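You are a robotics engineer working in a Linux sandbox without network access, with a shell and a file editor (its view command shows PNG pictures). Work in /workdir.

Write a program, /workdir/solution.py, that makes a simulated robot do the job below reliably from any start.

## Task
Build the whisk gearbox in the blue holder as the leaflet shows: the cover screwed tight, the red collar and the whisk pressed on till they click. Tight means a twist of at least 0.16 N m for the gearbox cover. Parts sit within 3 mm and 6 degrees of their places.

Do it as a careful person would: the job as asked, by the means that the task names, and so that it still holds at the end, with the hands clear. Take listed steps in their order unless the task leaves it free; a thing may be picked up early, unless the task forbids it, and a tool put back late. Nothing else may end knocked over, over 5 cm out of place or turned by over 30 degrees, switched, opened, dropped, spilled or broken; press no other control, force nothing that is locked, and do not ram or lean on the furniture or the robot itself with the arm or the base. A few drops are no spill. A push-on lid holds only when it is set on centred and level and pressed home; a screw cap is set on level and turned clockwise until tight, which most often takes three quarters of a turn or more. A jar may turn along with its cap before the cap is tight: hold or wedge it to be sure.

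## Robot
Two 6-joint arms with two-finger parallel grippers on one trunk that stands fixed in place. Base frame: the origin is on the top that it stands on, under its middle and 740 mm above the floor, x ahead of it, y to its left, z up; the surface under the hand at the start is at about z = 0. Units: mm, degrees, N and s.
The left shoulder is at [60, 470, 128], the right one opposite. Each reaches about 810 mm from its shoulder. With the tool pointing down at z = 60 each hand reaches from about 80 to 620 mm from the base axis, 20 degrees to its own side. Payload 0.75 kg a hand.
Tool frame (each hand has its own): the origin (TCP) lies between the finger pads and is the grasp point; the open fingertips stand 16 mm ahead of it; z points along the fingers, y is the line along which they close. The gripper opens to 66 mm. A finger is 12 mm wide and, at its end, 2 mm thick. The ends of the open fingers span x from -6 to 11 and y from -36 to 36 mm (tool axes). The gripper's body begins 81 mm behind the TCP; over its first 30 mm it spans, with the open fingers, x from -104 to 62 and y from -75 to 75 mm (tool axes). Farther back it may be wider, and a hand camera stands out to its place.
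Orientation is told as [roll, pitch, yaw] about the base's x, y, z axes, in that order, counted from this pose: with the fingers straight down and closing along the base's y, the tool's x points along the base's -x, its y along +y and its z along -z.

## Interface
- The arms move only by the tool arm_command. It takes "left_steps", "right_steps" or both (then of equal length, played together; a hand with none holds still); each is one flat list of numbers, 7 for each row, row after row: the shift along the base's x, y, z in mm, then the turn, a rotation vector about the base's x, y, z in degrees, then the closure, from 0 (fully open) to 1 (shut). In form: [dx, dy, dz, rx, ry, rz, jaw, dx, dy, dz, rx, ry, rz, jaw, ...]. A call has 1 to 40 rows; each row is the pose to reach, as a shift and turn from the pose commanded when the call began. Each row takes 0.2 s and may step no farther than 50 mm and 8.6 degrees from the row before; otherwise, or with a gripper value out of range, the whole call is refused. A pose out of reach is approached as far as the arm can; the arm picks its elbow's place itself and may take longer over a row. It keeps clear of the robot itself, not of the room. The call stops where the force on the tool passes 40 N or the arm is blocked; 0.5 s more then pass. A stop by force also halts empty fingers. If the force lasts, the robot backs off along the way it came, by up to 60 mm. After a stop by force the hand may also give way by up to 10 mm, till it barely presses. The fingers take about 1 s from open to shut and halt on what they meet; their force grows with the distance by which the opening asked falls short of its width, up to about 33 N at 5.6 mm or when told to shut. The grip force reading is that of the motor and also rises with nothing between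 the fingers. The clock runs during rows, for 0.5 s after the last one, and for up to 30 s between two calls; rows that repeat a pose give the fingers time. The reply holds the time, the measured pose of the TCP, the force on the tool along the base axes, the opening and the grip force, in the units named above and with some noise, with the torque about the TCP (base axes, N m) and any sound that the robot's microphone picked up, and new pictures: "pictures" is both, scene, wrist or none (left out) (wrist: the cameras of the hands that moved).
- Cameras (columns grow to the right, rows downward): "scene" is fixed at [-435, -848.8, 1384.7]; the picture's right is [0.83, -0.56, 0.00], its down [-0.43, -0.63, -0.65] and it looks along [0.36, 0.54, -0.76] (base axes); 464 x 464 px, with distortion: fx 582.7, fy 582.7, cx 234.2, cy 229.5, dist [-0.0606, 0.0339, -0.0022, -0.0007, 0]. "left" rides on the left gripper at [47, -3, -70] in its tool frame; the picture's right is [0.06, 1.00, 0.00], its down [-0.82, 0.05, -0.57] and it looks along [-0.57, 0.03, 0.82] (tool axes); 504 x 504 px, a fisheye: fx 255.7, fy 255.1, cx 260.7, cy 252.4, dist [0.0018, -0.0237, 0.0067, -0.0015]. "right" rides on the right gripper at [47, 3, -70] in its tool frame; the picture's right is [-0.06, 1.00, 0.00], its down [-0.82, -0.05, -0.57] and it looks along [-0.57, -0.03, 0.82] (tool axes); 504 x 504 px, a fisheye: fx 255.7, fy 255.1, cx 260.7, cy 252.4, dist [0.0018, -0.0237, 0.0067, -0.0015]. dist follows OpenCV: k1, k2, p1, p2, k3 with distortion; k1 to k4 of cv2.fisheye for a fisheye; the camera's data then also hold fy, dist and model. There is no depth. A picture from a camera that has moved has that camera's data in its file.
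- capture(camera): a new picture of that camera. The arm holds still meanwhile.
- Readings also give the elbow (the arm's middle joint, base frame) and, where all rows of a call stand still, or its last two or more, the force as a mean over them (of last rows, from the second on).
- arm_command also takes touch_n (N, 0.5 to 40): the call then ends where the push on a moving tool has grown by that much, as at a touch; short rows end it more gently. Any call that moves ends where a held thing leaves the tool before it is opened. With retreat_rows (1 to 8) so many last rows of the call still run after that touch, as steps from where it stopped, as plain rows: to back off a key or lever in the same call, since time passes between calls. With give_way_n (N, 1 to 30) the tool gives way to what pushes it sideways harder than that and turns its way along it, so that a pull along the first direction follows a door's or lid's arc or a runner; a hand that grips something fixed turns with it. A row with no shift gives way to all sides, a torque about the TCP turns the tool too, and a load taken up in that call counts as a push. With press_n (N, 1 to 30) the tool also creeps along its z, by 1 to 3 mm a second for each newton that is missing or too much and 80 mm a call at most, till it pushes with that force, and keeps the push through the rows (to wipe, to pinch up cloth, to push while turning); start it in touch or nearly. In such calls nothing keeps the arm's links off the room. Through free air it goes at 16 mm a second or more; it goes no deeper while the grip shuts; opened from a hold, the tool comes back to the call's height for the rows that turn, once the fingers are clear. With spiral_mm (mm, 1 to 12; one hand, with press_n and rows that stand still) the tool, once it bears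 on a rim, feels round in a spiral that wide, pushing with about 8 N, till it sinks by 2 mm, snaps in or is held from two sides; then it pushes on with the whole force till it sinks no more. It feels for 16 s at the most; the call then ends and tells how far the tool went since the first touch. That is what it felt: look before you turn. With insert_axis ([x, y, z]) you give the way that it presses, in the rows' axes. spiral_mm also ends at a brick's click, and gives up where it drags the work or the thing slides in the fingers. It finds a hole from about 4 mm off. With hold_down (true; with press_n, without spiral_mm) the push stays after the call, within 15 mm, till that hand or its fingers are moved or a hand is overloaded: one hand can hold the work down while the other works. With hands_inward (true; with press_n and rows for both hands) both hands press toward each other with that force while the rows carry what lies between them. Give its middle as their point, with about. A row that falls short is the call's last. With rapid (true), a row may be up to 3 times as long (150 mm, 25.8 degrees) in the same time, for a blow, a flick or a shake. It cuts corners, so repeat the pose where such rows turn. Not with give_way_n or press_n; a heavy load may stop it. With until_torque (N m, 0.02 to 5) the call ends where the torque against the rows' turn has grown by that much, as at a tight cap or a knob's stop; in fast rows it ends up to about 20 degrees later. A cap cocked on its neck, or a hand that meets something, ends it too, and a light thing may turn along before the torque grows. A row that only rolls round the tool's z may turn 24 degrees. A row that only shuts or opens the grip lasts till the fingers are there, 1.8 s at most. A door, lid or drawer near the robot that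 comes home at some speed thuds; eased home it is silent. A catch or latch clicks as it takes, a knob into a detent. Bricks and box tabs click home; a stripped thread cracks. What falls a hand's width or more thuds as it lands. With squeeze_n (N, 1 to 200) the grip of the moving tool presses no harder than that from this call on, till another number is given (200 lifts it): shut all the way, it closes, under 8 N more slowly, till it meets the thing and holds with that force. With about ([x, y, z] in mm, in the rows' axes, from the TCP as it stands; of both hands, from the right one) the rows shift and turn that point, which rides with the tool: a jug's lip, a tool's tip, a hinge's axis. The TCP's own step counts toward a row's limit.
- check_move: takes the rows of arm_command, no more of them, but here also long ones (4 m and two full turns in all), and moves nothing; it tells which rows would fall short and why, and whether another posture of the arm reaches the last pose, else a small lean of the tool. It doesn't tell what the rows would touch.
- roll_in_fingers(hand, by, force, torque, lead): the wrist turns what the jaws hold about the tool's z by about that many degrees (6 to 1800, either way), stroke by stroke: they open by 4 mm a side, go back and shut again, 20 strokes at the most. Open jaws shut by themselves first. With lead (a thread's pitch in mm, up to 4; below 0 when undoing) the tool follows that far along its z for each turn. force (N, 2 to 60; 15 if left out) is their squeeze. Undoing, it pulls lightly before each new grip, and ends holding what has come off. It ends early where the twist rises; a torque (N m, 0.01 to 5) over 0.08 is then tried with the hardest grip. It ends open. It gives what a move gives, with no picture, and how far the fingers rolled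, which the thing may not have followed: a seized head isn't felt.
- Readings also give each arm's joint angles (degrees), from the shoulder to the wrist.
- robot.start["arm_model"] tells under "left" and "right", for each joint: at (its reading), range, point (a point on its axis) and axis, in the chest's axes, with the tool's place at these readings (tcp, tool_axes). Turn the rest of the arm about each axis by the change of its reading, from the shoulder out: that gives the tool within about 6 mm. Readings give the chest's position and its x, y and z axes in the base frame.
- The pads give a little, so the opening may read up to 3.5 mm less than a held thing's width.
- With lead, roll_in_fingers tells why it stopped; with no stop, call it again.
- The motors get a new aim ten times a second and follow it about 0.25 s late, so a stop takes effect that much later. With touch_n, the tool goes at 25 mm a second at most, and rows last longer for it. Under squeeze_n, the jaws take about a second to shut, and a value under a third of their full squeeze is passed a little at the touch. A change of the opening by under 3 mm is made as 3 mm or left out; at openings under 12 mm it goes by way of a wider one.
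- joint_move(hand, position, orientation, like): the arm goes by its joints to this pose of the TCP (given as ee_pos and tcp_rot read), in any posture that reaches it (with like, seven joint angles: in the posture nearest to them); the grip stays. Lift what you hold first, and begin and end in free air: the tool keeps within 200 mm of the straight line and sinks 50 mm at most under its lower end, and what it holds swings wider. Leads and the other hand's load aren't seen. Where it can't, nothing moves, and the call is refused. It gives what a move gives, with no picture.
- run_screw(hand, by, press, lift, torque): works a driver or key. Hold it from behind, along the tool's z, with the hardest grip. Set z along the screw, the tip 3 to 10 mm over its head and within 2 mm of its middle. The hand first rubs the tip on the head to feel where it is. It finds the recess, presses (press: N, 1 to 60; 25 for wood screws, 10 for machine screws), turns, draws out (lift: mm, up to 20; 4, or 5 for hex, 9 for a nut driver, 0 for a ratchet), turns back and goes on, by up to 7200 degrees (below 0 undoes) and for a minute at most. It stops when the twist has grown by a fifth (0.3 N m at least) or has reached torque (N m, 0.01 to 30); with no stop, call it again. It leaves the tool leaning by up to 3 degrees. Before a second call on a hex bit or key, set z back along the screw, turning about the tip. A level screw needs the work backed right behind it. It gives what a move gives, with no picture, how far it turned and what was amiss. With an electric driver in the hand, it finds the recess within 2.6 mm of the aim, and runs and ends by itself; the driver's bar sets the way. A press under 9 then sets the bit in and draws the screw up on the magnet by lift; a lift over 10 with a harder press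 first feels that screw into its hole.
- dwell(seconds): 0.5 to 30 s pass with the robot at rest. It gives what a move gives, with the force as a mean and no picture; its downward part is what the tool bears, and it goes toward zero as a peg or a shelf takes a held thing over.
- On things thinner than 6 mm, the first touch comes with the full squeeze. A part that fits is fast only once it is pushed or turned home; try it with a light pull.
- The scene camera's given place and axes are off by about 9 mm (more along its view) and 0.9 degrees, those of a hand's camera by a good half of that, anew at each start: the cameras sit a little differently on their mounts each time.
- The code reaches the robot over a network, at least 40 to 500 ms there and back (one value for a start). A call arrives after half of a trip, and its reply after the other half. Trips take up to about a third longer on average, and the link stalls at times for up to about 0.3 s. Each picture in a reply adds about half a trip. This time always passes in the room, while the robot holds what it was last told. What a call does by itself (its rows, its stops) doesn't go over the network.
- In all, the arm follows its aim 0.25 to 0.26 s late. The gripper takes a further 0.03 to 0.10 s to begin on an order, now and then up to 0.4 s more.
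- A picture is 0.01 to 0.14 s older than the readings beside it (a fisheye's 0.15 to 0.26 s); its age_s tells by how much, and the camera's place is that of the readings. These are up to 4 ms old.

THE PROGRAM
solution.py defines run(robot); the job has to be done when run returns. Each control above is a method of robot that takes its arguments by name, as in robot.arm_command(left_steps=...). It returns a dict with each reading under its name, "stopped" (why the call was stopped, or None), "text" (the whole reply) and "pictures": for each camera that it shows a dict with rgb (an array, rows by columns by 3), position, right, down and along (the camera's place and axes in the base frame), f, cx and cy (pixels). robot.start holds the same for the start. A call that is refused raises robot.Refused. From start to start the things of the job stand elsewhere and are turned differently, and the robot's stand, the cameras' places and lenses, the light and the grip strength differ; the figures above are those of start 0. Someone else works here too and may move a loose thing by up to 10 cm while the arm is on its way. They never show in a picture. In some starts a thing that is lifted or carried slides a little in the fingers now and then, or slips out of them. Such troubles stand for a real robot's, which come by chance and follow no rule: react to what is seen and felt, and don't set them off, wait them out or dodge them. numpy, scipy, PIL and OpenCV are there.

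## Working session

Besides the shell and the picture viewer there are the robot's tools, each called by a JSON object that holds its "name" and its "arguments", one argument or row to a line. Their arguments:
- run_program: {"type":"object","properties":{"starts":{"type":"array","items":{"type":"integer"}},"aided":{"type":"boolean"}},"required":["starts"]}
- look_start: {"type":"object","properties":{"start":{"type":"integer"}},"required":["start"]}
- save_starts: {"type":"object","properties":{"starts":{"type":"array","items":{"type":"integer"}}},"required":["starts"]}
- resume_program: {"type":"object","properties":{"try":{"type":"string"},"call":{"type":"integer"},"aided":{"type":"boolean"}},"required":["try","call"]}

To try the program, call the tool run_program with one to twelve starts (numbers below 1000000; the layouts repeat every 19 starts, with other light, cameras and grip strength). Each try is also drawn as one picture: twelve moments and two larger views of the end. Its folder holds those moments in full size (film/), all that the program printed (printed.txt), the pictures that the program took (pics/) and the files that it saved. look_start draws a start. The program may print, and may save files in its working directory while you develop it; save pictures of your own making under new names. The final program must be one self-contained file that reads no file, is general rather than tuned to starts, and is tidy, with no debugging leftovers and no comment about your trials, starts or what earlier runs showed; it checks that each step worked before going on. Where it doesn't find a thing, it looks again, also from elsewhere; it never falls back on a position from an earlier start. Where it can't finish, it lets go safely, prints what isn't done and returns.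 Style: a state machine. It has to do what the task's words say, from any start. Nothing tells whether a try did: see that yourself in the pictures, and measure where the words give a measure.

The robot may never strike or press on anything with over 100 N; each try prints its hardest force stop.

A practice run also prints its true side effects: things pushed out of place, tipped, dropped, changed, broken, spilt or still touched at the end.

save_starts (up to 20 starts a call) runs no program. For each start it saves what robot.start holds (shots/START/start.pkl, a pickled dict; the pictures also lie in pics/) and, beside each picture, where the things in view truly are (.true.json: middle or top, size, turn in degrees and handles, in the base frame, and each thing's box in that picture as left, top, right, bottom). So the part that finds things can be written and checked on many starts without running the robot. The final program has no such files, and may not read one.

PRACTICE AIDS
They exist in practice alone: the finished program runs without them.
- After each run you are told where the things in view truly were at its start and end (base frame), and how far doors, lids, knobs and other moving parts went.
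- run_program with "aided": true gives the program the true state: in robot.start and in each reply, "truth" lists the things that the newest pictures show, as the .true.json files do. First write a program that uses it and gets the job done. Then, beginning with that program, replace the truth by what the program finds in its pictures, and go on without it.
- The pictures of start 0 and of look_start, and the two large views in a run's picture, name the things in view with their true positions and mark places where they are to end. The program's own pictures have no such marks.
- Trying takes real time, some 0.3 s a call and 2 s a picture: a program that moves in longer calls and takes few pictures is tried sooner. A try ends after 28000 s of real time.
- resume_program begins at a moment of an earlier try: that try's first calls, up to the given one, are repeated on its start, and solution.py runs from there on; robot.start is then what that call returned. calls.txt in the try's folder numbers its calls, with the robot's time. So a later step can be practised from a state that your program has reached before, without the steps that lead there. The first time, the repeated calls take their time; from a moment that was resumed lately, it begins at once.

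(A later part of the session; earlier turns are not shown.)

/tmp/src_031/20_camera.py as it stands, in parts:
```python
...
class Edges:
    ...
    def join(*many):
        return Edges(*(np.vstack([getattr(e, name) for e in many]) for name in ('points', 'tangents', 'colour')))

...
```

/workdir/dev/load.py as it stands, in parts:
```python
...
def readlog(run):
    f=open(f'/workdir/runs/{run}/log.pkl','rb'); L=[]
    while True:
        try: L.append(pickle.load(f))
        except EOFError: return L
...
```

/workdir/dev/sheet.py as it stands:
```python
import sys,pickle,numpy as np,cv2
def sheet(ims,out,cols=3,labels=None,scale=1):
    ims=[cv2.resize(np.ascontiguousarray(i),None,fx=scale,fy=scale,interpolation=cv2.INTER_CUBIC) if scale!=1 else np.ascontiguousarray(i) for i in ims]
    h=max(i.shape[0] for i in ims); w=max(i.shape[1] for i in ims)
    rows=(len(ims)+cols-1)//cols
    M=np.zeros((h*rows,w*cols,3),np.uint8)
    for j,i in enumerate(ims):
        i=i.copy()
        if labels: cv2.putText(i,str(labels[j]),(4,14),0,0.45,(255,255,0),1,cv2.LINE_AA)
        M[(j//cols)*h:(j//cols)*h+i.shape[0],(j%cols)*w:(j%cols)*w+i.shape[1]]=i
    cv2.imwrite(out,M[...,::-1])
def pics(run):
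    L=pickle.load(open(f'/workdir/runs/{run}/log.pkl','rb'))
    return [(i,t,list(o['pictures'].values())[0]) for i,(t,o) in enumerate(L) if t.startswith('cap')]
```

```bash
cd /workdir; for f in hook trace y1 replay load ed sm show tr collect col; do echo "#### $f"; cat dev/$f.py; done; cat dev/build.sh
```

```text
#### hook

# ================= development hooks
import sys, os, pickle, glob, json, traceback
np.set_printoptions(precision=1, suppress=True, linewidth=200)
OUT = open('out.txt', 'w', buffering=1)
def note(*a): print(*a, file=OUT)
class Logged:
    def __init__(s, robot):
        s.r = robot; s.start = robot.start; s.Refused = robot.Refused; s.n = 0; s.f = open('log.pkl', 'wb'); s.truth = {}; s.last = robot.start
        s.dump(('start', {}, robot.start))
    def dump(s, x): pickle.dump(x, s.f); s.f.flush()
    def __getattr__(s, name):
        fn = getattr(s.r, name)
        def call(**k):
            try: o = fn(**k)
            except s.Refused as e:
                s.n += 1; s.dump((name, k, {'refused': str(e)})); note('REFUSED', name, e); raise
            s.n += 1; s.dump((name, k, o))
            if 'clock' in o and 'left_ee_pos' in o: s.last = o
            if o.get('truth'): s.truth = o['truth']
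            return o
        return call
def start_number(): return int(os.path.basename(os.getcwd()).split('start')[1].split('_')[0])
def layout_truth():
    T = {}
    for f in sorted(glob.glob(f'/workdir/shots/{start_number() % 19}/pics/*.true.json')):
        for t in json.load(open(f))['things']:
            if all(length(np.array(t['centre']) - u['centre']) > 5 for u in T.get(t['name'], [])): T.setdefault(t['name'], []).append(t)
    return T
#### trace
import time, types
def _key(o): return '%.2f_%.1f_%.1f' % (o['clock'], o['left_ee_pos'][0], o['right_ee_pos'][0])
class _P(pickle.Pickler):
    def persistent_id(s, o):
        if isinstance(o, Logged): return ('robot',)
        if isinstance(o, Part): return ('part', PARTS.index(o))
        if isinstance(o, type) and globals().get(o.__name__) is o: return ('class', o.__name__)
        if isinstance(o, types.MethodType) and isinstance(o.__self__, Build): return ('method', o.__name__)
class _U(pickle.Unpickler):
    def persistent_load(s, k):
        return s.robot if k[0] == 'robot' else PARTS[k[1]] if k[0] == 'part' else globals()[k[1]] if k[0] == 'class' else k[1]
def load_state(path, robot):
    u = _U(open(path, 'rb')); u.robot = robot; return u.load()
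def said(a): return ' | '.join(l for l in a.reply['text'].split('\n') if not l.startswith(('left_', 'right_', 'chest', 'right joints allow', 'left joints', 'right joints', 'clock', 'truth')))[:300]
def truth_of(robot, name, near):
    c = [t for t in robot.truth if t['name'] == name]
    if not c: return None
    return min(c, key=lambda t: length(np.array(t['centre'][:2]) - near[:2]))
def tell(b, robot, name):
    a = b.arm; s = f'{robot.n:4d} t{robot.last["clock"]:6.1f} {name:10s}'
    if name == 'next_step': return
    if b.thing is None or name in ('screw', 'search', 'survey', 'finish'):
        return note(s, [(t.part.name[:7], t.pose.p.round().astype(int).tolist()) for t in b.bench.loose] if name in ('search', 'survey') else '')
    part = b.part
    s += f' {part.name[:12]:12s} {a.side[0]} op{a.opening:5.1f} F{a.reading("force")}'
    if name in ('approach', 'grasp', 'put_down'):
        s += f' at{b.thing.pose.p} lean{np.degrees(np.arccos(-a.tool.R[2, 2])):.0f}'
        if name == 'grasp' and b.held is not None: s += f' held{b.held.p}'
    if name in ('carry', 'aim', 'land', 'lift_again'):
        s += f' miss{b.miss()} held{b.held.p} tilt{np.degrees(np.arccos(min(1, (a.tool @ b.held).R[2, 2]))):.1f}'
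    if name == 'release' and b.bench.built: s += f' local{b.bench.built[-1].local.p}'
    s += ' ' + ' '.join(f'{k}{getattr(b, k):.2f}' for k in ('fit', 'presence') if hasattr(b, k))
    for k in ('fit', 'presence'): b.__dict__.pop(k, None)
    t = truth_of(robot, part.name, a.tool.p) if robot.truth else None
    if t: s += f' TRUE{[int(c) for c in t["centre"]]} z{int(t["foot_top_z"][0])} tilt{t["tilt"]} yaw{int(t["yaw"])}'
    note(s, said(a) if name in ('land', 'press', 'screw') else '')
def run(robot):
    robot = Logged(robot); os.makedirs('/tmp/states', exist_ok=True)
    if robot.start['clock'] > 0:
        off = lambda f: np.abs((np.array(os.path.basename(f)[:-4].split('_'), float) - np.array(_key(robot.start).split('_'), float)) * [10, 1, 1]).sum()
        path = min(glob.glob('/tmp/states/*.pkl'), key=off); assert off(path) < 1.5, 'no state saved here'
        name, b = load_state(path, robot); state = getattr(b, {'press_whisk': 'release'}.get(name, name))
    else:
        b = Build(robot); state = b.survey
    b = globals().get('on_start', lambda b: b)(b)
    while state:
        name = state.__name__
        for path in (f'/tmp/states/{_key(robot.last)}.pkl', f'state_{robot.n}.pkl'):
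            if robot.n and not os.path.exists(path):
                with open(path, 'wb') as f: _P(f).dump((name, b))
        t0 = time.process_time()
        try:
            state = state(); tell(b, robot, name)
        except (Trouble, robot.Refused) as trouble:
            note(robot.n, 'TROUBLE in', name, trouble)
            try: state = b.recover(trouble)
            except Exception: note(traceback.format_exc()); return
        except Exception: note(traceback.format_exc()); return
        if time.process_time() - t0 > 8: note('     cpu', round(time.process_time() - t0))
        if globals().get('stop_at', lambda b, s: False)(b, state): return note('stopped as planned', robot.n)
_follow = Arm.follow
def _traced_follow(self, poses, **k):
    _follow(self, poses, **k); self.last_error = poses[-1].gap(self.tool)
    with open('moves.txt', 'a') as f: print(self.robot.n, self.side[0], len(poses), 'goal', poses[-1].p, 'err', self.last_error, 'F', self.reading('force'), 'op', self.opening, file=f)
Arm.follow = _traced_follow
#### y1
def T(b, name): 
    t = truth_of(b.robot, name, b.bench.holder.pose.p)
    return t and (t['centre'], t['foot_top_z'], t['yaw'], t['tilt'])
def report(b):
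    a = b.arm
    note('   ', b.robot.n, 'tip', b.bench.holder.pose.inverse()(a.tool(FINGERTIP)), 'lean %.1f' % np.degrees(np.arccos(-a.tool.R[2, 2])), 'turned', round(getattr(b, 'turned', 0)), 'op', a.opening, 'F', a.reading('force'), 'M', a.reading('wrist_torque').tolist(), said(a)[:60],
         T(b, b.bench.built[-1].part.name))
Build.report = report
def on_start(b):
    return b
#### replay
from load import *
import load, io, contextlib
G=load.__dict__
class Done(BaseException): pass
class Fake:
    class Refused(Exception): pass
    def __init__(s,L,i=0,stop=None): s.L=L; s.start=L[0][2]; s.n=i; s.stop=stop or len(L)-1; s.truth={}; s.last=L[i][2]
    def __getattr__(s,name):
        if name.startswith('__'): raise AttributeError(name)
        def call(**k):
            s.n+=1
            if s.n>s.stop: raise Done()
            n,_,o=s.L[s.n]
            if n!=name: print('diverged at',s.n,n,name); raise Done()
            if 'refused' in o: raise s.Refused(o['refused'])
            if o.get('truth'): s.truth=o['truth']
            if 'left_ee_pos' in o: s.last=o
            return o
        return call
os.makedirs('/tmp/rp',exist_ok=True); _c=os.getcwd(); os.chdir('/tmp/rp')
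for _f in ('hook','trace'): exec(compile(open(f'/workdir/dev/{_f}.py').read(),_f,'exec'),G)
os.chdir(_c); G['note']=print; np.set_printoptions(precision=1)
VIEWS={}
_look=Arm.look
def _spy(self,*a,**k):
    v=_look(self,*a,**k); VIEWS[self.robot.n]=v; return v
Arm.look=_spy
def restore(run,n,stop=None):
    "the Build at call n of the run, on a fake robot; and its next state"
    R=Fake(readlog(run),n,stop); name,b=G['load_state'](f'/workdir/runs/{run}/state_{n}.pkl',R); return b,getattr(b,name)
def play(run,n,stop=None,states=99,quiet=False):
    b,state=restore(run,n,stop)
    try:
        for _ in range(states):
            name=state.__name__; state=state()
            if not quiet: G['tell'](b,b.robot,name)
            if not state: break
    except Done: pass
    except Trouble as t: print('trouble',t)
    return b
def zoom(v,p,half=60,sc=4,pts=(),flip=True):
    im=draw(v,pts,sc=sc,r=14); c=np.clip(v.project(np.asarray(p,float)).astype(int),half,504-half)
    im=im[(c[1]-half)*sc:(c[1]+half)*sc,(c[0]-half)*sc:(c[0]+half)*sc]; return np.ascontiguousarray(im[::-1,::-1] if flip else im)
#### load
import glob,sys,pickle,os,json
sys.path.insert(0,'/workdir/dev')
for _f in sorted(glob.glob('/workdir/src/*.py')): exec(compile(open(_f).read(),_f,'exec'),globals())
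from sheet import sheet
np.set_printoptions(precision=2,suppress=True,linewidth=200)
def u8(a): return np.clip(a,0,255).astype(np.uint8)
def draw(v,P,col=(255,255,0),sc=1,im=None,r=12):
    im=cv2.resize(u8(v.rgb),None,fx=sc,fy=sc,interpolation=cv2.INTER_CUBIC) if im is None else im
    if len(P):
        for u in v.project(np.asarray(P,float)): cv2.circle(im,tuple(int(k) for k in np.round(((u+.5)*sc-.5)*16)),r,col,-1,cv2.LINE_AA,4)
    return im
def rect(v,c,u,w,half,res,step=5,gamma=1):
    "rectified picture of the plane through c with axes u (right), w (up)"
    g=np.arange(-half,half,res); B,A=np.meshgrid(-g,g,indexing='ij')
    uv=v.project(np.array(c,float)+A[...,None]*u+B[...,None]*w).astype(np.float32)
    im=cv2.remap(u8(v.rgb),uv[...,0],uv[...,1],cv2.INTER_CUBIC); im=(255*(im/255.)**gamma).astype(np.uint8)
    if step:
        for x in np.arange(-(half//step)*step,half-res,step):
            k=int(round((x+half)/res)); col=(0,255,255) if x else (255,0,0); im[k,::6]=col; im[::6,k]=col
    return im
def readlog(run):
    f=open(f'/workdir/runs/{run}/log.pkl','rb'); L=[]
    while True:
        try: L.append(pickle.load(f))
        except EOFError: return L
def told(s,h): return Pose(s[h+'_ee_pos'],tool_axes(*s[h+'_tcp_rot'][::-1]))
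def joints_of(C,s,h): 
    q=np.array(s[h+'_joint angles'])[Chain.JOINTS]; e=C.solve(told(s,h),q); return q if e is None else e
def torques(C,s,h,q):
    p,P,A=C.links(q); return np.cross(A,(p.p-P)/1000)@np.array(s[h+'_force'])+A@np.array(s[h+'_wrist_torque'])
#### ed
def sub(p,*pairs):
    p='/workdir/'+p; s=open(p).read()
    for a,b in pairs:
        assert s.count(a)==1,(p,s.count(a),a); s=s.replace(a,b)
    open(p,'w').write(s)
#### sm
"compact story of each try of a run: per part the states, as letters"
import sys,glob,re
for d in sorted(glob.glob(f'/workdir/runs/{sys.argv[1]}*'),key=lambda d:int(d.split('start')[1].split('_')[0])):
    out=[];cur=None;cpu=0
    for l in open(d+'/out.txt'):
        w=l.split()
        if not w: continue
        if w[0]=='cpu': cpu+=int(w[1]); continue
        if 'TROUBLE' in l: out.append(f'[{w[0]} {w[3]}: {" ".join(w[4:])[:34]}]'); continue
        if 'Error' in l: out.append('!!'+l.strip()[:80]); continue
        m=re.match(r'\s*(\d+) t\s*([\d.]+) (\w+)\s*(\S+ \S+)?',l)
        if not m: continue
        n,t,s,p=m.groups()
        if s=='approach' and p!=cur: cur=p; out.append(f' {p.split()[0][:2]}{p.split()[1][:2]}@{n}:')
        if s=='release': cur=None
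        out.append({'approach':'','grasp':'g','carry':'','aim':'','land':'L','lift_again':'^','release':'.','search':'S','put_down':'P','back_off':'b','screw':'s','reach_cover':'R','reach_top':'T','press':'p','survey':'','finish':'F'}.get(s,s))
    print(d.split('/')[-1],''.join(out)[:int(sys.argv[2]) if len(sys.argv)>2 else 700],'cpu',cpu)
#### show
"show.py RUN n1 n2 ... : the wrist pictures of these calls side by side (upside down), with truth of a named thing"
import sys; sys.path.insert(0,'/workdir/dev')
from load import *
from PIL import Image
L=readlog(sys.argv[1]); ims=[]
for n in map(int,sys.argv[2:]):
    for h,p in (L[n][2].get('pictures') or {}).items():
        im=np.ascontiguousarray(p['rgb'][20:440,60:460]); cv2.putText(im,f'{n} {h}',(5,15),0,.5,(255,255,0)); ims.append(im)
while len(ims)>4 and len(ims)%4: ims.append(ims[0]*0)
Image.fromarray(np.vstack([np.hstack(ims[i:i+4]) for i in range(0,len(ims),4)])).save('/workdir/v/a.png')
#### tr
"tr.py RUN first last name... : truth of named things per call, when it changes"
import sys; sys.path.insert(0,'/workdir/dev')
from load import *
L=readlog(sys.argv[1]); last={}
for n in range(int(sys.argv[2]),min(len(L),int(sys.argv[3])+1)):
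    o=L[n][2]; s=''
    for name in sys.argv[4:]:
        c=[t for t in o.get('truth') or [] if name in t['name'] and 'tray' not in t['name'] and 'block' not in t['name']]
        d=' '.join(f"{[int(x) for x in t['centre']]}z{int(t['foot_top_z'][0])} t{t['tilt']} y{int(t['yaw'])}" for t in c)
        if c and d!=last.get(name): s+=f' {name}:{d}'; last[name]=d
    if s: print(n,s)
#### collect
"collect.py RUN... : every look of a try as it was believed then -> /tmp/col/RUN.pkl (state name, part, view data, poses, truth)"
import sys; sys.path.insert(0,'/workdir/dev')
from replay import *
import glob,re,pickle
os.makedirs('/tmp/col',exist_ok=True)
def collect(run):
    L=readlog(run); out=[]; ns=sorted(int(re.findall(r'state_(\d+)',f)[0]) for f in glob.glob(f'/workdir/runs/{run}/state_*.pkl'))
    for n,nxt in zip(ns,ns[1:]+[len(L)-1]):
        R=Fake(L,n,nxt); name,b=G['load_state'](f'/workdir/runs/{run}/state_{n}.pkl',R)
        if name in('screw','finish','back_off','press'): continue
        def spy(self,*a,**k):
            v=_look0(self,*a,**k); m=self.robot.n; pic=L[m][2]['pictures'][self.side]
            out.append(dict(n=m,state=name,side=self.side,part=PARTS.index(b.part) if b.thing else None,step=len(b.bench.built),pic=pic,gains=self.eye.gains,pose=(v.pose.p,v.pose.R),tool=(v.tool.p,v.tool.R),clear=v.clear,
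              holder=(b.bench.holder.pose.p,b.bench.holder.pose.R),held=None if self.load is None else (b.held.p,b.held.R),thing=(b.thing.pose.p,b.thing.pose.R) if b.thing else None,opening=self.opening,
              truth=L[m][2].get('truth') or self.robot.truth,matched={f.name:x for f,x in v.matched.items()}))
            return v
        Arm.look=spy
        try: getattr(b,name)()
        except (Done,Trouble,R.Refused): pass
        except Exception as e: print(run,n,name,repr(e))
    pickle.dump(out,open(f'/tmp/col/{run}.pkl','wb')); print(run,len(out))
import replay; _look0=replay._look; G['note']=lambda *a:None
for run in sys.argv[1:]: collect(run)
#### col
import sys; sys.path.insert(0,'/workdir/dev')
from load import *
from PIL import Image
class Rec:
    def __init__(s,run,d):
        s.__dict__.update(d); s.run=run; s.part=None if s.part is None else PARTS[s.part]
        for k in('pose','tool','holder','held','thing'): setattr(s,k,d[k] and Pose(*d[k]))
    def view(s):
        v=View(s.pic,s.pose,s.gains); v.clear=s.clear.copy(); v.tool=s.tool; return v
    def true(s,name,near=None):
        c=[t for t in s.truth or [] if t['name']==name]
        return min(c,key=lambda t:length(np.array(t['centre'][:2])-(s.tool.p if near is None else near)[:2])) if c else None
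def recs(pat='*'):
    for f in sorted(glob.glob(f'/tmp/col/{pat}.pkl')):
        for d in pickle.load(open(f,'rb')): yield Rec(os.path.basename(f)[:-4],d)
def zoom(v,p,half=60,sc=4,pts=(),text=''):
    im=draw(v,pts,sc=sc,r=12); c=np.clip(v.project(np.asarray(p,float)).astype(int),half,504-half)
    im=np.ascontiguousarray(im[(c[1]-half)*sc:(c[1]+half)*sc,(c[0]-half)*sc:(c[0]+half)*sc][::-1,::-1]); cv2.putText(im,text,(4,14),0,.45,(255,0,255)); return im
def grid(ims,cols,path='/workdir/v/a.png'):
    ims=list(ims)
    while len(ims)%cols: ims.append(ims[0]*0)
    Image.fromarray(np.vstack([np.hstack(ims[i:i+cols]) for i in range(0,len(ims),cols)])).save(path)
#!/bin/bash
# build.sh [extra dev files...] : src/*.py + hooks + extras -> solution.py
cd /workdir; python - "$@" <<'PY'
import sys,glob
parts=[open(f).read().strip('\n') for f in sorted(glob.glob('src/*.py'))]
if len(sys.argv)>1: parts+=[open('dev/'+f+'.py').read().strip('\n') for f in ['hook']+sys.argv[1:]]
open('solution.py','w').write('\n\n\n'.join(parts)+'\n')
PY
python -m py_compile solution.py && wc -l solution.py
```

```bash
cd /workdir; python dev/sm.py 031; cat > /tmp/t1.py <<'E'
import sys; sys.path.insert(0,'/workdir/dev')
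from load import *
import collections,re,glob
C=collections.Counter()
for d in sorted(glob.glob('/workdir/runs/031*')):
    L=readlog(os.path.basename(d))
    for n,(name,k,o) in enumerate(L):
        t=o.get('text') or o.get('refused') or ''
        for l in t.split('\n'):
            if l.startswith(('left_','right_','chest','clock','truth')): continue
            C[(name,re.sub(r'[-\d.]+','#',l)[:330])]+=1
for k,v in C.most_common(): print(v,k)
E
python /tmp/t1.py | cut -c1-420 | head -70
```

```text
031_start1  brpi@22:gL. whpl@41:gL. whpl@56:gL^L. whpl@74:gL. yebe@91:gL. pide@107:gL. blpl@126:gL. blpl@145:gL. blpl@159:gL. spge@176:gL. brbu@192:gL^L^L^L^L[219 lift_again: the brass bush does not go on]bPgL^L^L^L. spbe@257:gL. geco@272:gL.Rsssssss noco@330:gL.Tp wiwh@357:g^^^^[379 aim: a place is out of reach]b[383 put_down: steps must be a list of 7 to 280 e]b[387 put_down: steps must be a list of 7 to 280 e]bPSSS[407 approach: an arm finds no way home]bSSSS[444 grasp: stopped in row 5 (right hand): the]bSgL.T[488 press: the wire whisk does not click]b[492 reach_top: no arm can get there]b[496 reach_top: no arm can get there]b[500 reach_top: no arm can get there]b[504 reach_top: no arm can get ther cpu 89
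031_start2  brpi@22:gL. whpl@41:gL. whpl@59:SgL. whpl@76:gL. yebe@97:gL. pide@112:gL. blpl@133:gL. blpl@148:gL. blpl@163:gL. spge@179:gL. brbu@195:g^L. spbe@211:gL. geco@232:gL.Rsssssss noco@287:gL.Tp wiwh@310:[318 grasp: the fingers shut to 0 mm on the wi]bSgL^L^L.T[372 press: the wire whisk does not click]bT[387 press: the wire whisk does not click]bT[404 press: the wire whisk does not click]bT[419 press: the wire whisk does not click]bT[434 press: the wire whisk does not click]bT[449 press: the wire whisk does not click]bT[465 press: the wire whisk does not click]bT[480 press: the wire whisk does not click]bT[495 press: the wire whisk does not click]F cpu 47
031_start3  brpi@22:gL^L. whpl@43:gL. whpl@57:gL. whpl@72:gL. yebe@87:gL. pide@101:gL. blpl@117:gL. blpl@131:gL. blpl@145:gL. spge@162:gL. brbu@181:gL. spbe@194:gL. geco@214:gL.Rsssssss noco@269:gL.Tp wiwh@290:gL^L^L.T[327 press: the wire whisk does not click]bT[342 press: the wire whisk does not click]bT[359 press: the wire whisk does not click]bT[374 press: the wire whisk does not click]bT[389 press: the wire whisk does not click]bT[404 press: the wire whisk does not click]bT[421 press: the wire whisk does not click]bT[438 press: the wire whisk does not click]bT[455 press: the wire whisk does not click]F cpu 45
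031_start4  brpi@22:gL. whpl@47:g^L. whpl@76:gL. whpl@90:gL. yebe@105:SgL. pide@123:gL^L^L^L^L[153 lift_again: the pin deck does not go on]bPgL. blpl@178:gL^L^L. blpl@205:gL. blpl@222:gL. spge@243:gL. brbu@259:gL^L. spbe@280:gL. geco@298:gL.Rssssssssss noco@371:gL.Tp[391 approach: no hand can take the wire whisk]b wiwh@395:S[397 approach: no hand can take the wire whisk]bS[403 approach: no hand can take the wire whisk]bS[411 approach: no hand can take the wire whisk]bS[417 approach: no hand can take the wire whisk]bS[425 approach: no hand can take the wire whisk]bS[431 approach: no hand can take the wire whisk]bS[437 approach: no hand can take the wire whisk]bS[443 approach: no hand can take the wire w cpu 45
031_start11  brpi@23:S[30 grasp: the fingers shut to 0 mm on the br]bS[41 grasp: the fingers shut to 0 mm on the br]bS[52 grasp: the fingers shut to 0 mm on the br]bS[63 grasp: the fingers shut to 0 mm on the br]bS[74 grasp: the fingers shut to 0 mm on the br]bS[85 grasp: the fingers shut to 0 mm on the br]bS[97 grasp: the fingers shut to 0 mm on the br]bS[108 grasp: the fingers shut to 0 mm on the br]bS[119 grasp: the fingers shut to 0 mm on the br]F cpu 45
031_start17  brpi@24:gL. whpl@40:gL. whpl@54:gL. whpl@69:gL. yebe@83:gL. pide@101:g^L^L. blpl@127:gL^L^L^L^L[155 lift_again: the black planet gear does not go ]bPgL^L^L^L^L[191 lift_again: the black planet gear does not go ]bPgL^L^L^L^L[226 lift_again: the black planet gear does not go ]bPgL^L^L^L^L[263 lift_again: the black planet gear does not go ]bPgL^L^L^L^L[302 lift_again: the black planet gear does not go ]bPgL^L^L^L^L[341 lift_again: the black planet gear does not go ]bPgL^L^L^L^L[379 lift_again: the black planet gear does not go ]bPgL^L^L^L^L[420 lift_again: the black planet gear does not go ]bPgL^L^L^L^L[456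 lift_again: the black planet gear does not go ]F cpu 43
1325 ('arm_command', "left joints allow a turn about the tool's z of: [#, #]")
846 ('arm_command', "right joints allow a turn about the tool's z of: [#, #]")
361 ('check_move', 'every row is in reach')
246 ('arm_command', 'stops so far: #, the hardest at # N')
12 ('arm_command', "right hand out of reach, approached as far as the arm can: row # (row #: the arm can't take that pose from this posture; short by # mm and # degrees)")
6 ('arm_command', 'stopped in row # (left hand): the torque grew by the amount asked; the commanded pose is now the measured one')
5 ('arm_command', 'right hand out of reach, approached as far as the arm can: row # (row #: joint # at its end (# is at the shoulder); short by # mm and # degrees)')
4 ('arm_command', 'heard: snap')
2 ('arm_command', 'stopped in row # (right hand): the torque grew by the amount asked; the commanded pose is now the measured one')
2 ('arm_command', 'steps must be a list of # to # entries')
2 ('arm_command', 'stopped in row # (right hand): the force on the tool passed its limit at # N (the readings are from after the stop); the commanded pose is now the measured one')
2 ('check_move', "right hand would fall short: row # (row #: the arm can't take that pose from this posture; short by # mm and # degrees; another posture of the arm reaches the last pose)")
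1 ('check_move', 'right hand would fall short: row # (row #: joint # at its end (# is at the shoulder); short by # mm and # degrees; another posture of the arm reaches the last pose)')
1 ('arm_command', 'heard: thud')
1 ('check_move', "left hand would fall short: row #, #, #, # (row #: the arm can't take that pose from this posture; short by # mm and # degrees; another posture of the arm reaches the last pose)")
1 ('check_move', "left hand would fall short: row #, #, # (row #: the arm can't take that pose from this posture; short by # mm and # degrees; another posture of the arm reaches the last pose)")
1 ('check_move', "left hand would fall short: row #, #, #, #, #, #, # (row #: the arm can't take that pose from this posture; short by # mm and # degrees; another posture of the arm reaches the last pose)")
1 ('arm_command', 'heard: thud, thud, thud')
```

```bash
cd /workdir; cat > /tmp/t1.py <<'E'
import sys; sys.path.insert(0,'/workdir/dev')
from load import *
L=readlog('031_start1')
for n in range(355,395):
    name,k,o=L[n]
    t=o.get('text') or o.get('refused') or ''
    s=' | '.join(l for l in t.split('\n') if not l.startswith(('left_','right_','chest','clock','truth','left joints','right joints','stops')))
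    st=k.get('right_steps')
    print(n,name,len(st)//7 if st else None,np.round(st[-7:],1) if st else '',o.get('right_joint angles'),s[:230])
E
python /tmp/t1.py; grep -E '^(35[5-9]|3[6-9][0-9]) ' runs/031_start1/moves.txt | cut -c1-150
```

```text
355 arm_command 8 [ 2.4  5.  66.8  4.8 -1.3  0.5  0.7] [69.5, 19.7, 0.0, 78.3, 6.0, 83.3, -2.8] 
356 check_move 23 [ 121.6 -124.7 -142.9    5.3   -7.7  102.7    0.5] None every row is in reach
357 arm_command 24 [ 117.9 -123.9  -98.4    5.8   -7.7  103.3    0.5] [48.5, 14.2, 0.0, 103.0, 3.4, 62.6, -128.2] 
358 arm_command 10 [  8.3   2.1 -33.7   0.7   0.4   0.3   0.5] [47.4, 18.3, 0.0, 104.1, 4.6, 57.4, -130.6] 
359 arm_command 5 [  1.    1.3 -11.7  -0.7  -0.2  -2.3   0.5] [47.5, 19.9, 0.0, 104.4, 3.9, 55.8, -128.0] 
360 arm_command 3 [0. 0. 0. 0. 0. 0. 1.] [47.5, 19.9, 0.0, 104.4, 3.9, 55.5, -128.0] 
361 check_move 37 [-97.2  98.7  99.1  70.9  47.8 -89.2   1. ] None every row is in reach
362 arm_command 38 [-98.6  99.2 122.8  70.5  48.4 -89.2   1. ] [61.1, 0.5, 0.0, 124.8, -5.8, 0.4, -29.3] right hand out of reach, approached as far as the arm can: row 28 (row 28: the arm can't take that pose from this posture; short by 9.0 mm and 7.0 degrees)
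363 arm_command 32 [  1.2  -2.8 -10.    0.5   0.4  -0.2   1. ] [60.3, 1.2, 0.0, 126.2, -25.8, -1.9, -9.2] 
364 arm_command 29 [ 1.1 -0.5 -3.6  0.   0.1 -0.3  1. ] [60.4, 2.0, 0.0, 124.9, -37.0, 0.8, -0.3] right hand out of reach, approached as far as the arm can: row 28 (row 28: the arm can't take that pose from this posture; short by 5.0 mm and 3.0 degrees)
365 arm_command 31 [-0.1 -0.5  3.7  0.3  0.2 -0.2  1. ] [60.4, 1.5, 0.0, 124.8, -21.7, 1.1, -15.2] 
366 arm_command 31 [-0.1 -0.5 -3.2  0.3  0.1 -0.2  1. ] [60.2, 1.6, 0.0, 125.3, -24.1, 0.3, -12.9] 
367 arm_command 31 [-0.2 -0.5 -0.3  0.3  0.2 -0.1  1. ] [60.0, 1.7, 0.0, 125.3, -25.4, -0.4, -11.0] 
368 arm_command 32 [-0.2 -0.5  0.6  0.3  0.2 -0.1  1. ] [60.0, 1.6, 0.0, 125.6, -25.3, -0.7, -10.9] 
369 arm_command 31 [-0.2 -0.5 -0.4  0.3  0.2 -0.1  1. ] [59.7, 1.5, 0.0, 126.1, -25.6, -1.4, -10.6] 
370 arm_command 31 [-0.1 -0.5 -0.8  0.3  0.2 -0.2  1. ] [59.6, 1.5, 0.0, 126.4, -23.1, -1.8, -12.5] 
371 arm_command 32 [-0.6 -0.3  5.5  0.4  0.3 -0.1  1. ] [59.8, 0.7, 0.0, 126.1, -18.7, -0.7, -16.5] 
372 arm_command 32 [-0.2 -0.4 -3.2  0.3  0.1 -0.1  1. ] [59.7, 1.1, 0.0, 126.4, -21.1, -1.4, -13.6] 
373 arm_command 26 [-0.9 -0.2 10.6  0.4  0.4  0.   1. ] [60.3, -0.3, 0.0, 125.5, -5.5, 1.1, -29.4] 
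374 arm_command 32 [ 0.9 -4.2 -6.8  0.3  0.2 -0.1  1. ] [59.8, -0.1, 0.0, 126.2, -9.3, 0.6, -26.5] 
375 arm_command 27 [-0.8 -0.2  6.8  0.5  0.6  0.1  1. ] [60.0, -0.8, 0.0, 125.8, -3.3, 1.4, -31.4] 
376 arm_command 33 [-1.9  0.  -6.1  0.2  0.  -0.1  1. ] [59.9, -0.4, 0.0, 126.7, -13.9, -0.1, -21.0] 
377 arm_command 25 [-1.  -0.3  6.3  0.3  0.1  0.1  1. ] [60.3, -1.2, 0.0, 126.2, -6.8, 1.2, -27.6] 
378 arm_command 30 [ 2.  -6.6 -5.4  0.3  0.  -0.1  1. ] [59.4, -1.2, 0.0, 127.0, -7.4, 0.9, -28.8] 
379 arm_command 27 [-0.9 -0.2  6.   0.5  0.6  0.1  1. ] [59.6, -2.1, 0.0, 126.7, -0.7, 2.1, -34.6] 
380 arm_command 3 [0. 0. 0. 0. 0. 0. 1.] [59.6, -2.1, 0.0, 126.7, -0.7, 2.1, -34.6] 
381 check_move 24 [ -19.1 -221.8 -115.4  -59.6   58.7  -31.1    1. ] None every row is in reach
382 arm_command 25 [ -19.9 -221.1  -95.6  -59.6   58.7  -30.6    1. ] [37.8, 12.3, 0.0, 113.4, 1.7, 81.9, -23.0] 
383 arm_command 41 [  1.1   0.1 -19.1  -0.   -0.9  -0.6   1. ] None steps must be a list of 7 to 280 entries
384 arm_command 3 [0. 0. 0. 0. 0. 0. 1.] [37.8, 12.3, 0.0, 113.4, 1.7, 81.9, -23.0] 
385 check_move 19 [-23.8 -12.7 -21.1   1.4  -1.6  29.3   1. ] None every row is in reach
386 arm_command 20 [-24.6 -12.   -1.3   1.7  -1.5  29.7   1. ] [46.3, 5.9, 0.0, 121.8, -7.2, 76.8, -40.4] 
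387 arm_command 41 [  0.    0.2 -19.2   0.4  -0.4  -1.1   1. ] None steps must be a list of 7 to 280 entries
388 arm_command 3 [0. 0. 0. 0. 0. 0. 1.] [46.3, 5.9, 0.0, 121.9, -7.2, 76.7, -40.4] 
389 check_move 24 [ 24.4  11.3 -19.   -1.6   1.  -30.9   1. ] None every row is in reach
390 arm_command 25 [ 23.6  12.1   0.8  -1.4   1.2 -30.6   1. ] [37.6, 12.3, 0.0, 113.4, 2.0, 81.9, -22.4] 
391 arm_command 40 [  0.8  -0.1 -19.    0.   -0.9  -0.6   1. ] [37.8, 14.8, 0.0, 115.0, 1.7, 77.7, -22.0] 
392 arm_command 7 [58.1 -1.  11.5 -6.9 19.7 35.5  1. ] [39.5, 30.3, 0.0, 94.1, -11.7, 99.3, -54.7] 
393 arm_command 3 [0.  0.  0.  0.  0.  0.  0.5] [39.5, 30.5, 0.0, 93.9, -11.9, 99.5, -54.7] 
394 arm_command 15 [68.4 21.1 36.3 -6.1 19.8 35.1  0.5] [44.0, 41.5, 0.0, 73.8, -32.3, 114.1, -95.7] 
355 r 7 goal [202.6 -34.7 145.5] err [ 0.2 -0.  -0.6 -0.1  0.1  0. ] F [-0.3  2.  -4.4] op 17.0
357 r 22 goal [ 322.5 -158.3   64.5] err [ 0.2 -0.9  0.1 -0.4  0.8 -0.5] F [ 0.3 -0.4  3.7] op 31.0
358 r 8 goal [ 328.8 -156.9   29.7] err [-0.9 -0.5  0.3 -0.1  0.9 -0.1] F [-0.4  0.8  3.3] op 31.0
359 r 4 goal [ 329.3 -156.1   17.8] err [-0.8 -1.6 -1.  -0.5  0.4  0.2] F [ 0.4 -1.1  1.8] op 31.0
362 r 36 goal [199.2 -47.3 145.6] err [ 72.6   3.6  -7.4 -33.8 -28.1   5.5] F [ 3.8  7.5 -1.1] op 12.5
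363 r 25 goal [201.6 -49.6 134.8] err [ 71.9   1.4  -7.2 -33.7 -27.4   6. ] F [ 3.3  7.1 -1.3] op 12.5
364 r 24 goal [201.3 -49.8 131.1] err [ 73.9   2.6  -8.3 -36.1 -28.9   7. ] F [ 3.1  6.9 -2.6] op 12.5
365 r 25 goal [201.3 -49.8 134.6] err [ 74.8   2.3  -7.6 -35.7 -28.9   6.4] F [ 3.4  6.9 -2.2] op 12.5
366 r 25 goal [201.3 -49.8 131.1] err [ 74.6   1.   -6.4 -35.5 -28.8   6.5] F [ 3.7  7.7 -2.9] op 12.5
367 r 25 goal [201.3 -49.8 130.5] err [ 75.2   2.1  -5.2 -34.8 -28.4   6.3] F [ 3.3  6.5 -0.8] op 12.5
368 r 26 goal [201.3 -49.8 130.9] err [ 74.2   1.4  -6.1 -34.6 -28.2   6.3] F [ 4.6  4.5 -4.4] op 12.5
369 r 25 goal [201.3 -49.8 130.2] err [ 74.5  -0.4  -6.4 -34.4 -28.1   6.3] F [ 4.1  7.5 -2.3] op 12.5
370 r 25 goal [201.3 -49.8 129.2] err [ 74.7  -1.3  -6.2 -34.1 -27.6   6. ] F [ 4.4  7.5 -3.1] op 12.5
371 r 26 goal [201.3 -49.8 134.6] err [ 75.4  -1.8  -5.3 -34.1 -27.5   5.3] F [ 4.4  7.4 -2.2] op 12.5
372 r 26 goal [201.3 -49.8 131.1] err [ 74.7  -1.9  -5.6 -33.9 -26.9   5.4] F [ 4.3  7.2 -2.2] op 12.5
373 r 20 goal [201.3 -49.8 141.6] err [ 74.5  -1.6  -4.2 -34.3 -27.6   4.9] F [ 4.1  7.2 -2. ] op 12.5
374 r 25 goal [203.3 -53.6 134.5] err [ 76.6  -2.9  -2.  -35.2 -28.3   5. ] F [ 3.5  6.8 -2.9] op 12.5
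375 r 20 goal [203.4 -53.7 141.3] err [ 75.4  -1.6  -2.4 -34.7 -27.8   4.5] F [ 3.4  7.1 -1.8] op 12.5
376 r 26 goal [201.7 -53.3 134.8] err [ 75.1  -3.1  -2.1 -34.4 -27.7   4.9] F [ 4.4  8.  -3.5] op 12.5
377 r 19 goal [201.7 -53.3 141.3] err [ 73.8  -2.2  -1.4 -34.2 -27.3   4.5] F [ 3.8  7.9 -1.5] op 12.5
378 r 24 goal [204.  -59.5 135.2] err [ 75.8  -2.6  -0.7 -35.4 -28.2   4.7] F [ 4.3  7.6 -1.9] op 12.5
379 r 20 goal [204.2 -59.5 141.1] err [ 75.1  -3.2   0.2 -35.2 -27.7   4.3] F [ 4.3  5.8 -4.4] op 12.5
382 r 18 goal [ 222.3 -295.9   42.4] err [ 61.9  -4.2   9.7 -11.9  21.   34.5] F [-0.7  0.4  2.8] op 12.5
386 r 13 goal [ 199.  -307.6   42.4] err [ 61.5  -0.2  13.2 -19.9  12.3  34.7] F [0.6 1.1 2.8] op 12.5
390 r 18 goal [ 222.3 -295.9   42.4] err [ 61.7  -4.2  10.4 -11.6  20.8  33.6] F [1.  0.5 3.5] op 12.5
391 r 35 goal [ 222.3 -295.9   21.4] err [ 60.6  -4.7   8.7 -11.8  20.5  33.8] F [6.3 4.2 0.7] op 12.5
392 r 1 goal [ 282.9 -300.6   30.1] err [ 57.7   1.3  14.3 -10.1  20.2  32.9] F [-5.5 -3.3  2.8] op 12.5
394 r 8 goal [ 351.  -276.    68.7] err [ 57.4   5.7  14.6 -10.3  20.6  33.1] F [-6.9 -6.4  0.9] op 31.4
396 r 26 goal [ 237.7 -287.1   64.4] err [56.7 -0.3 10.7 -3.2 24.8 31.3] F [-0.7  0.4  2.5] op 31.4
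398 r 15 goal [ 152.7 -318.8  154.2] err [52.9 -6.8  4.9 -2.8 24.1 32.7] F [5.7 3.9 0.8] op 65.9
```

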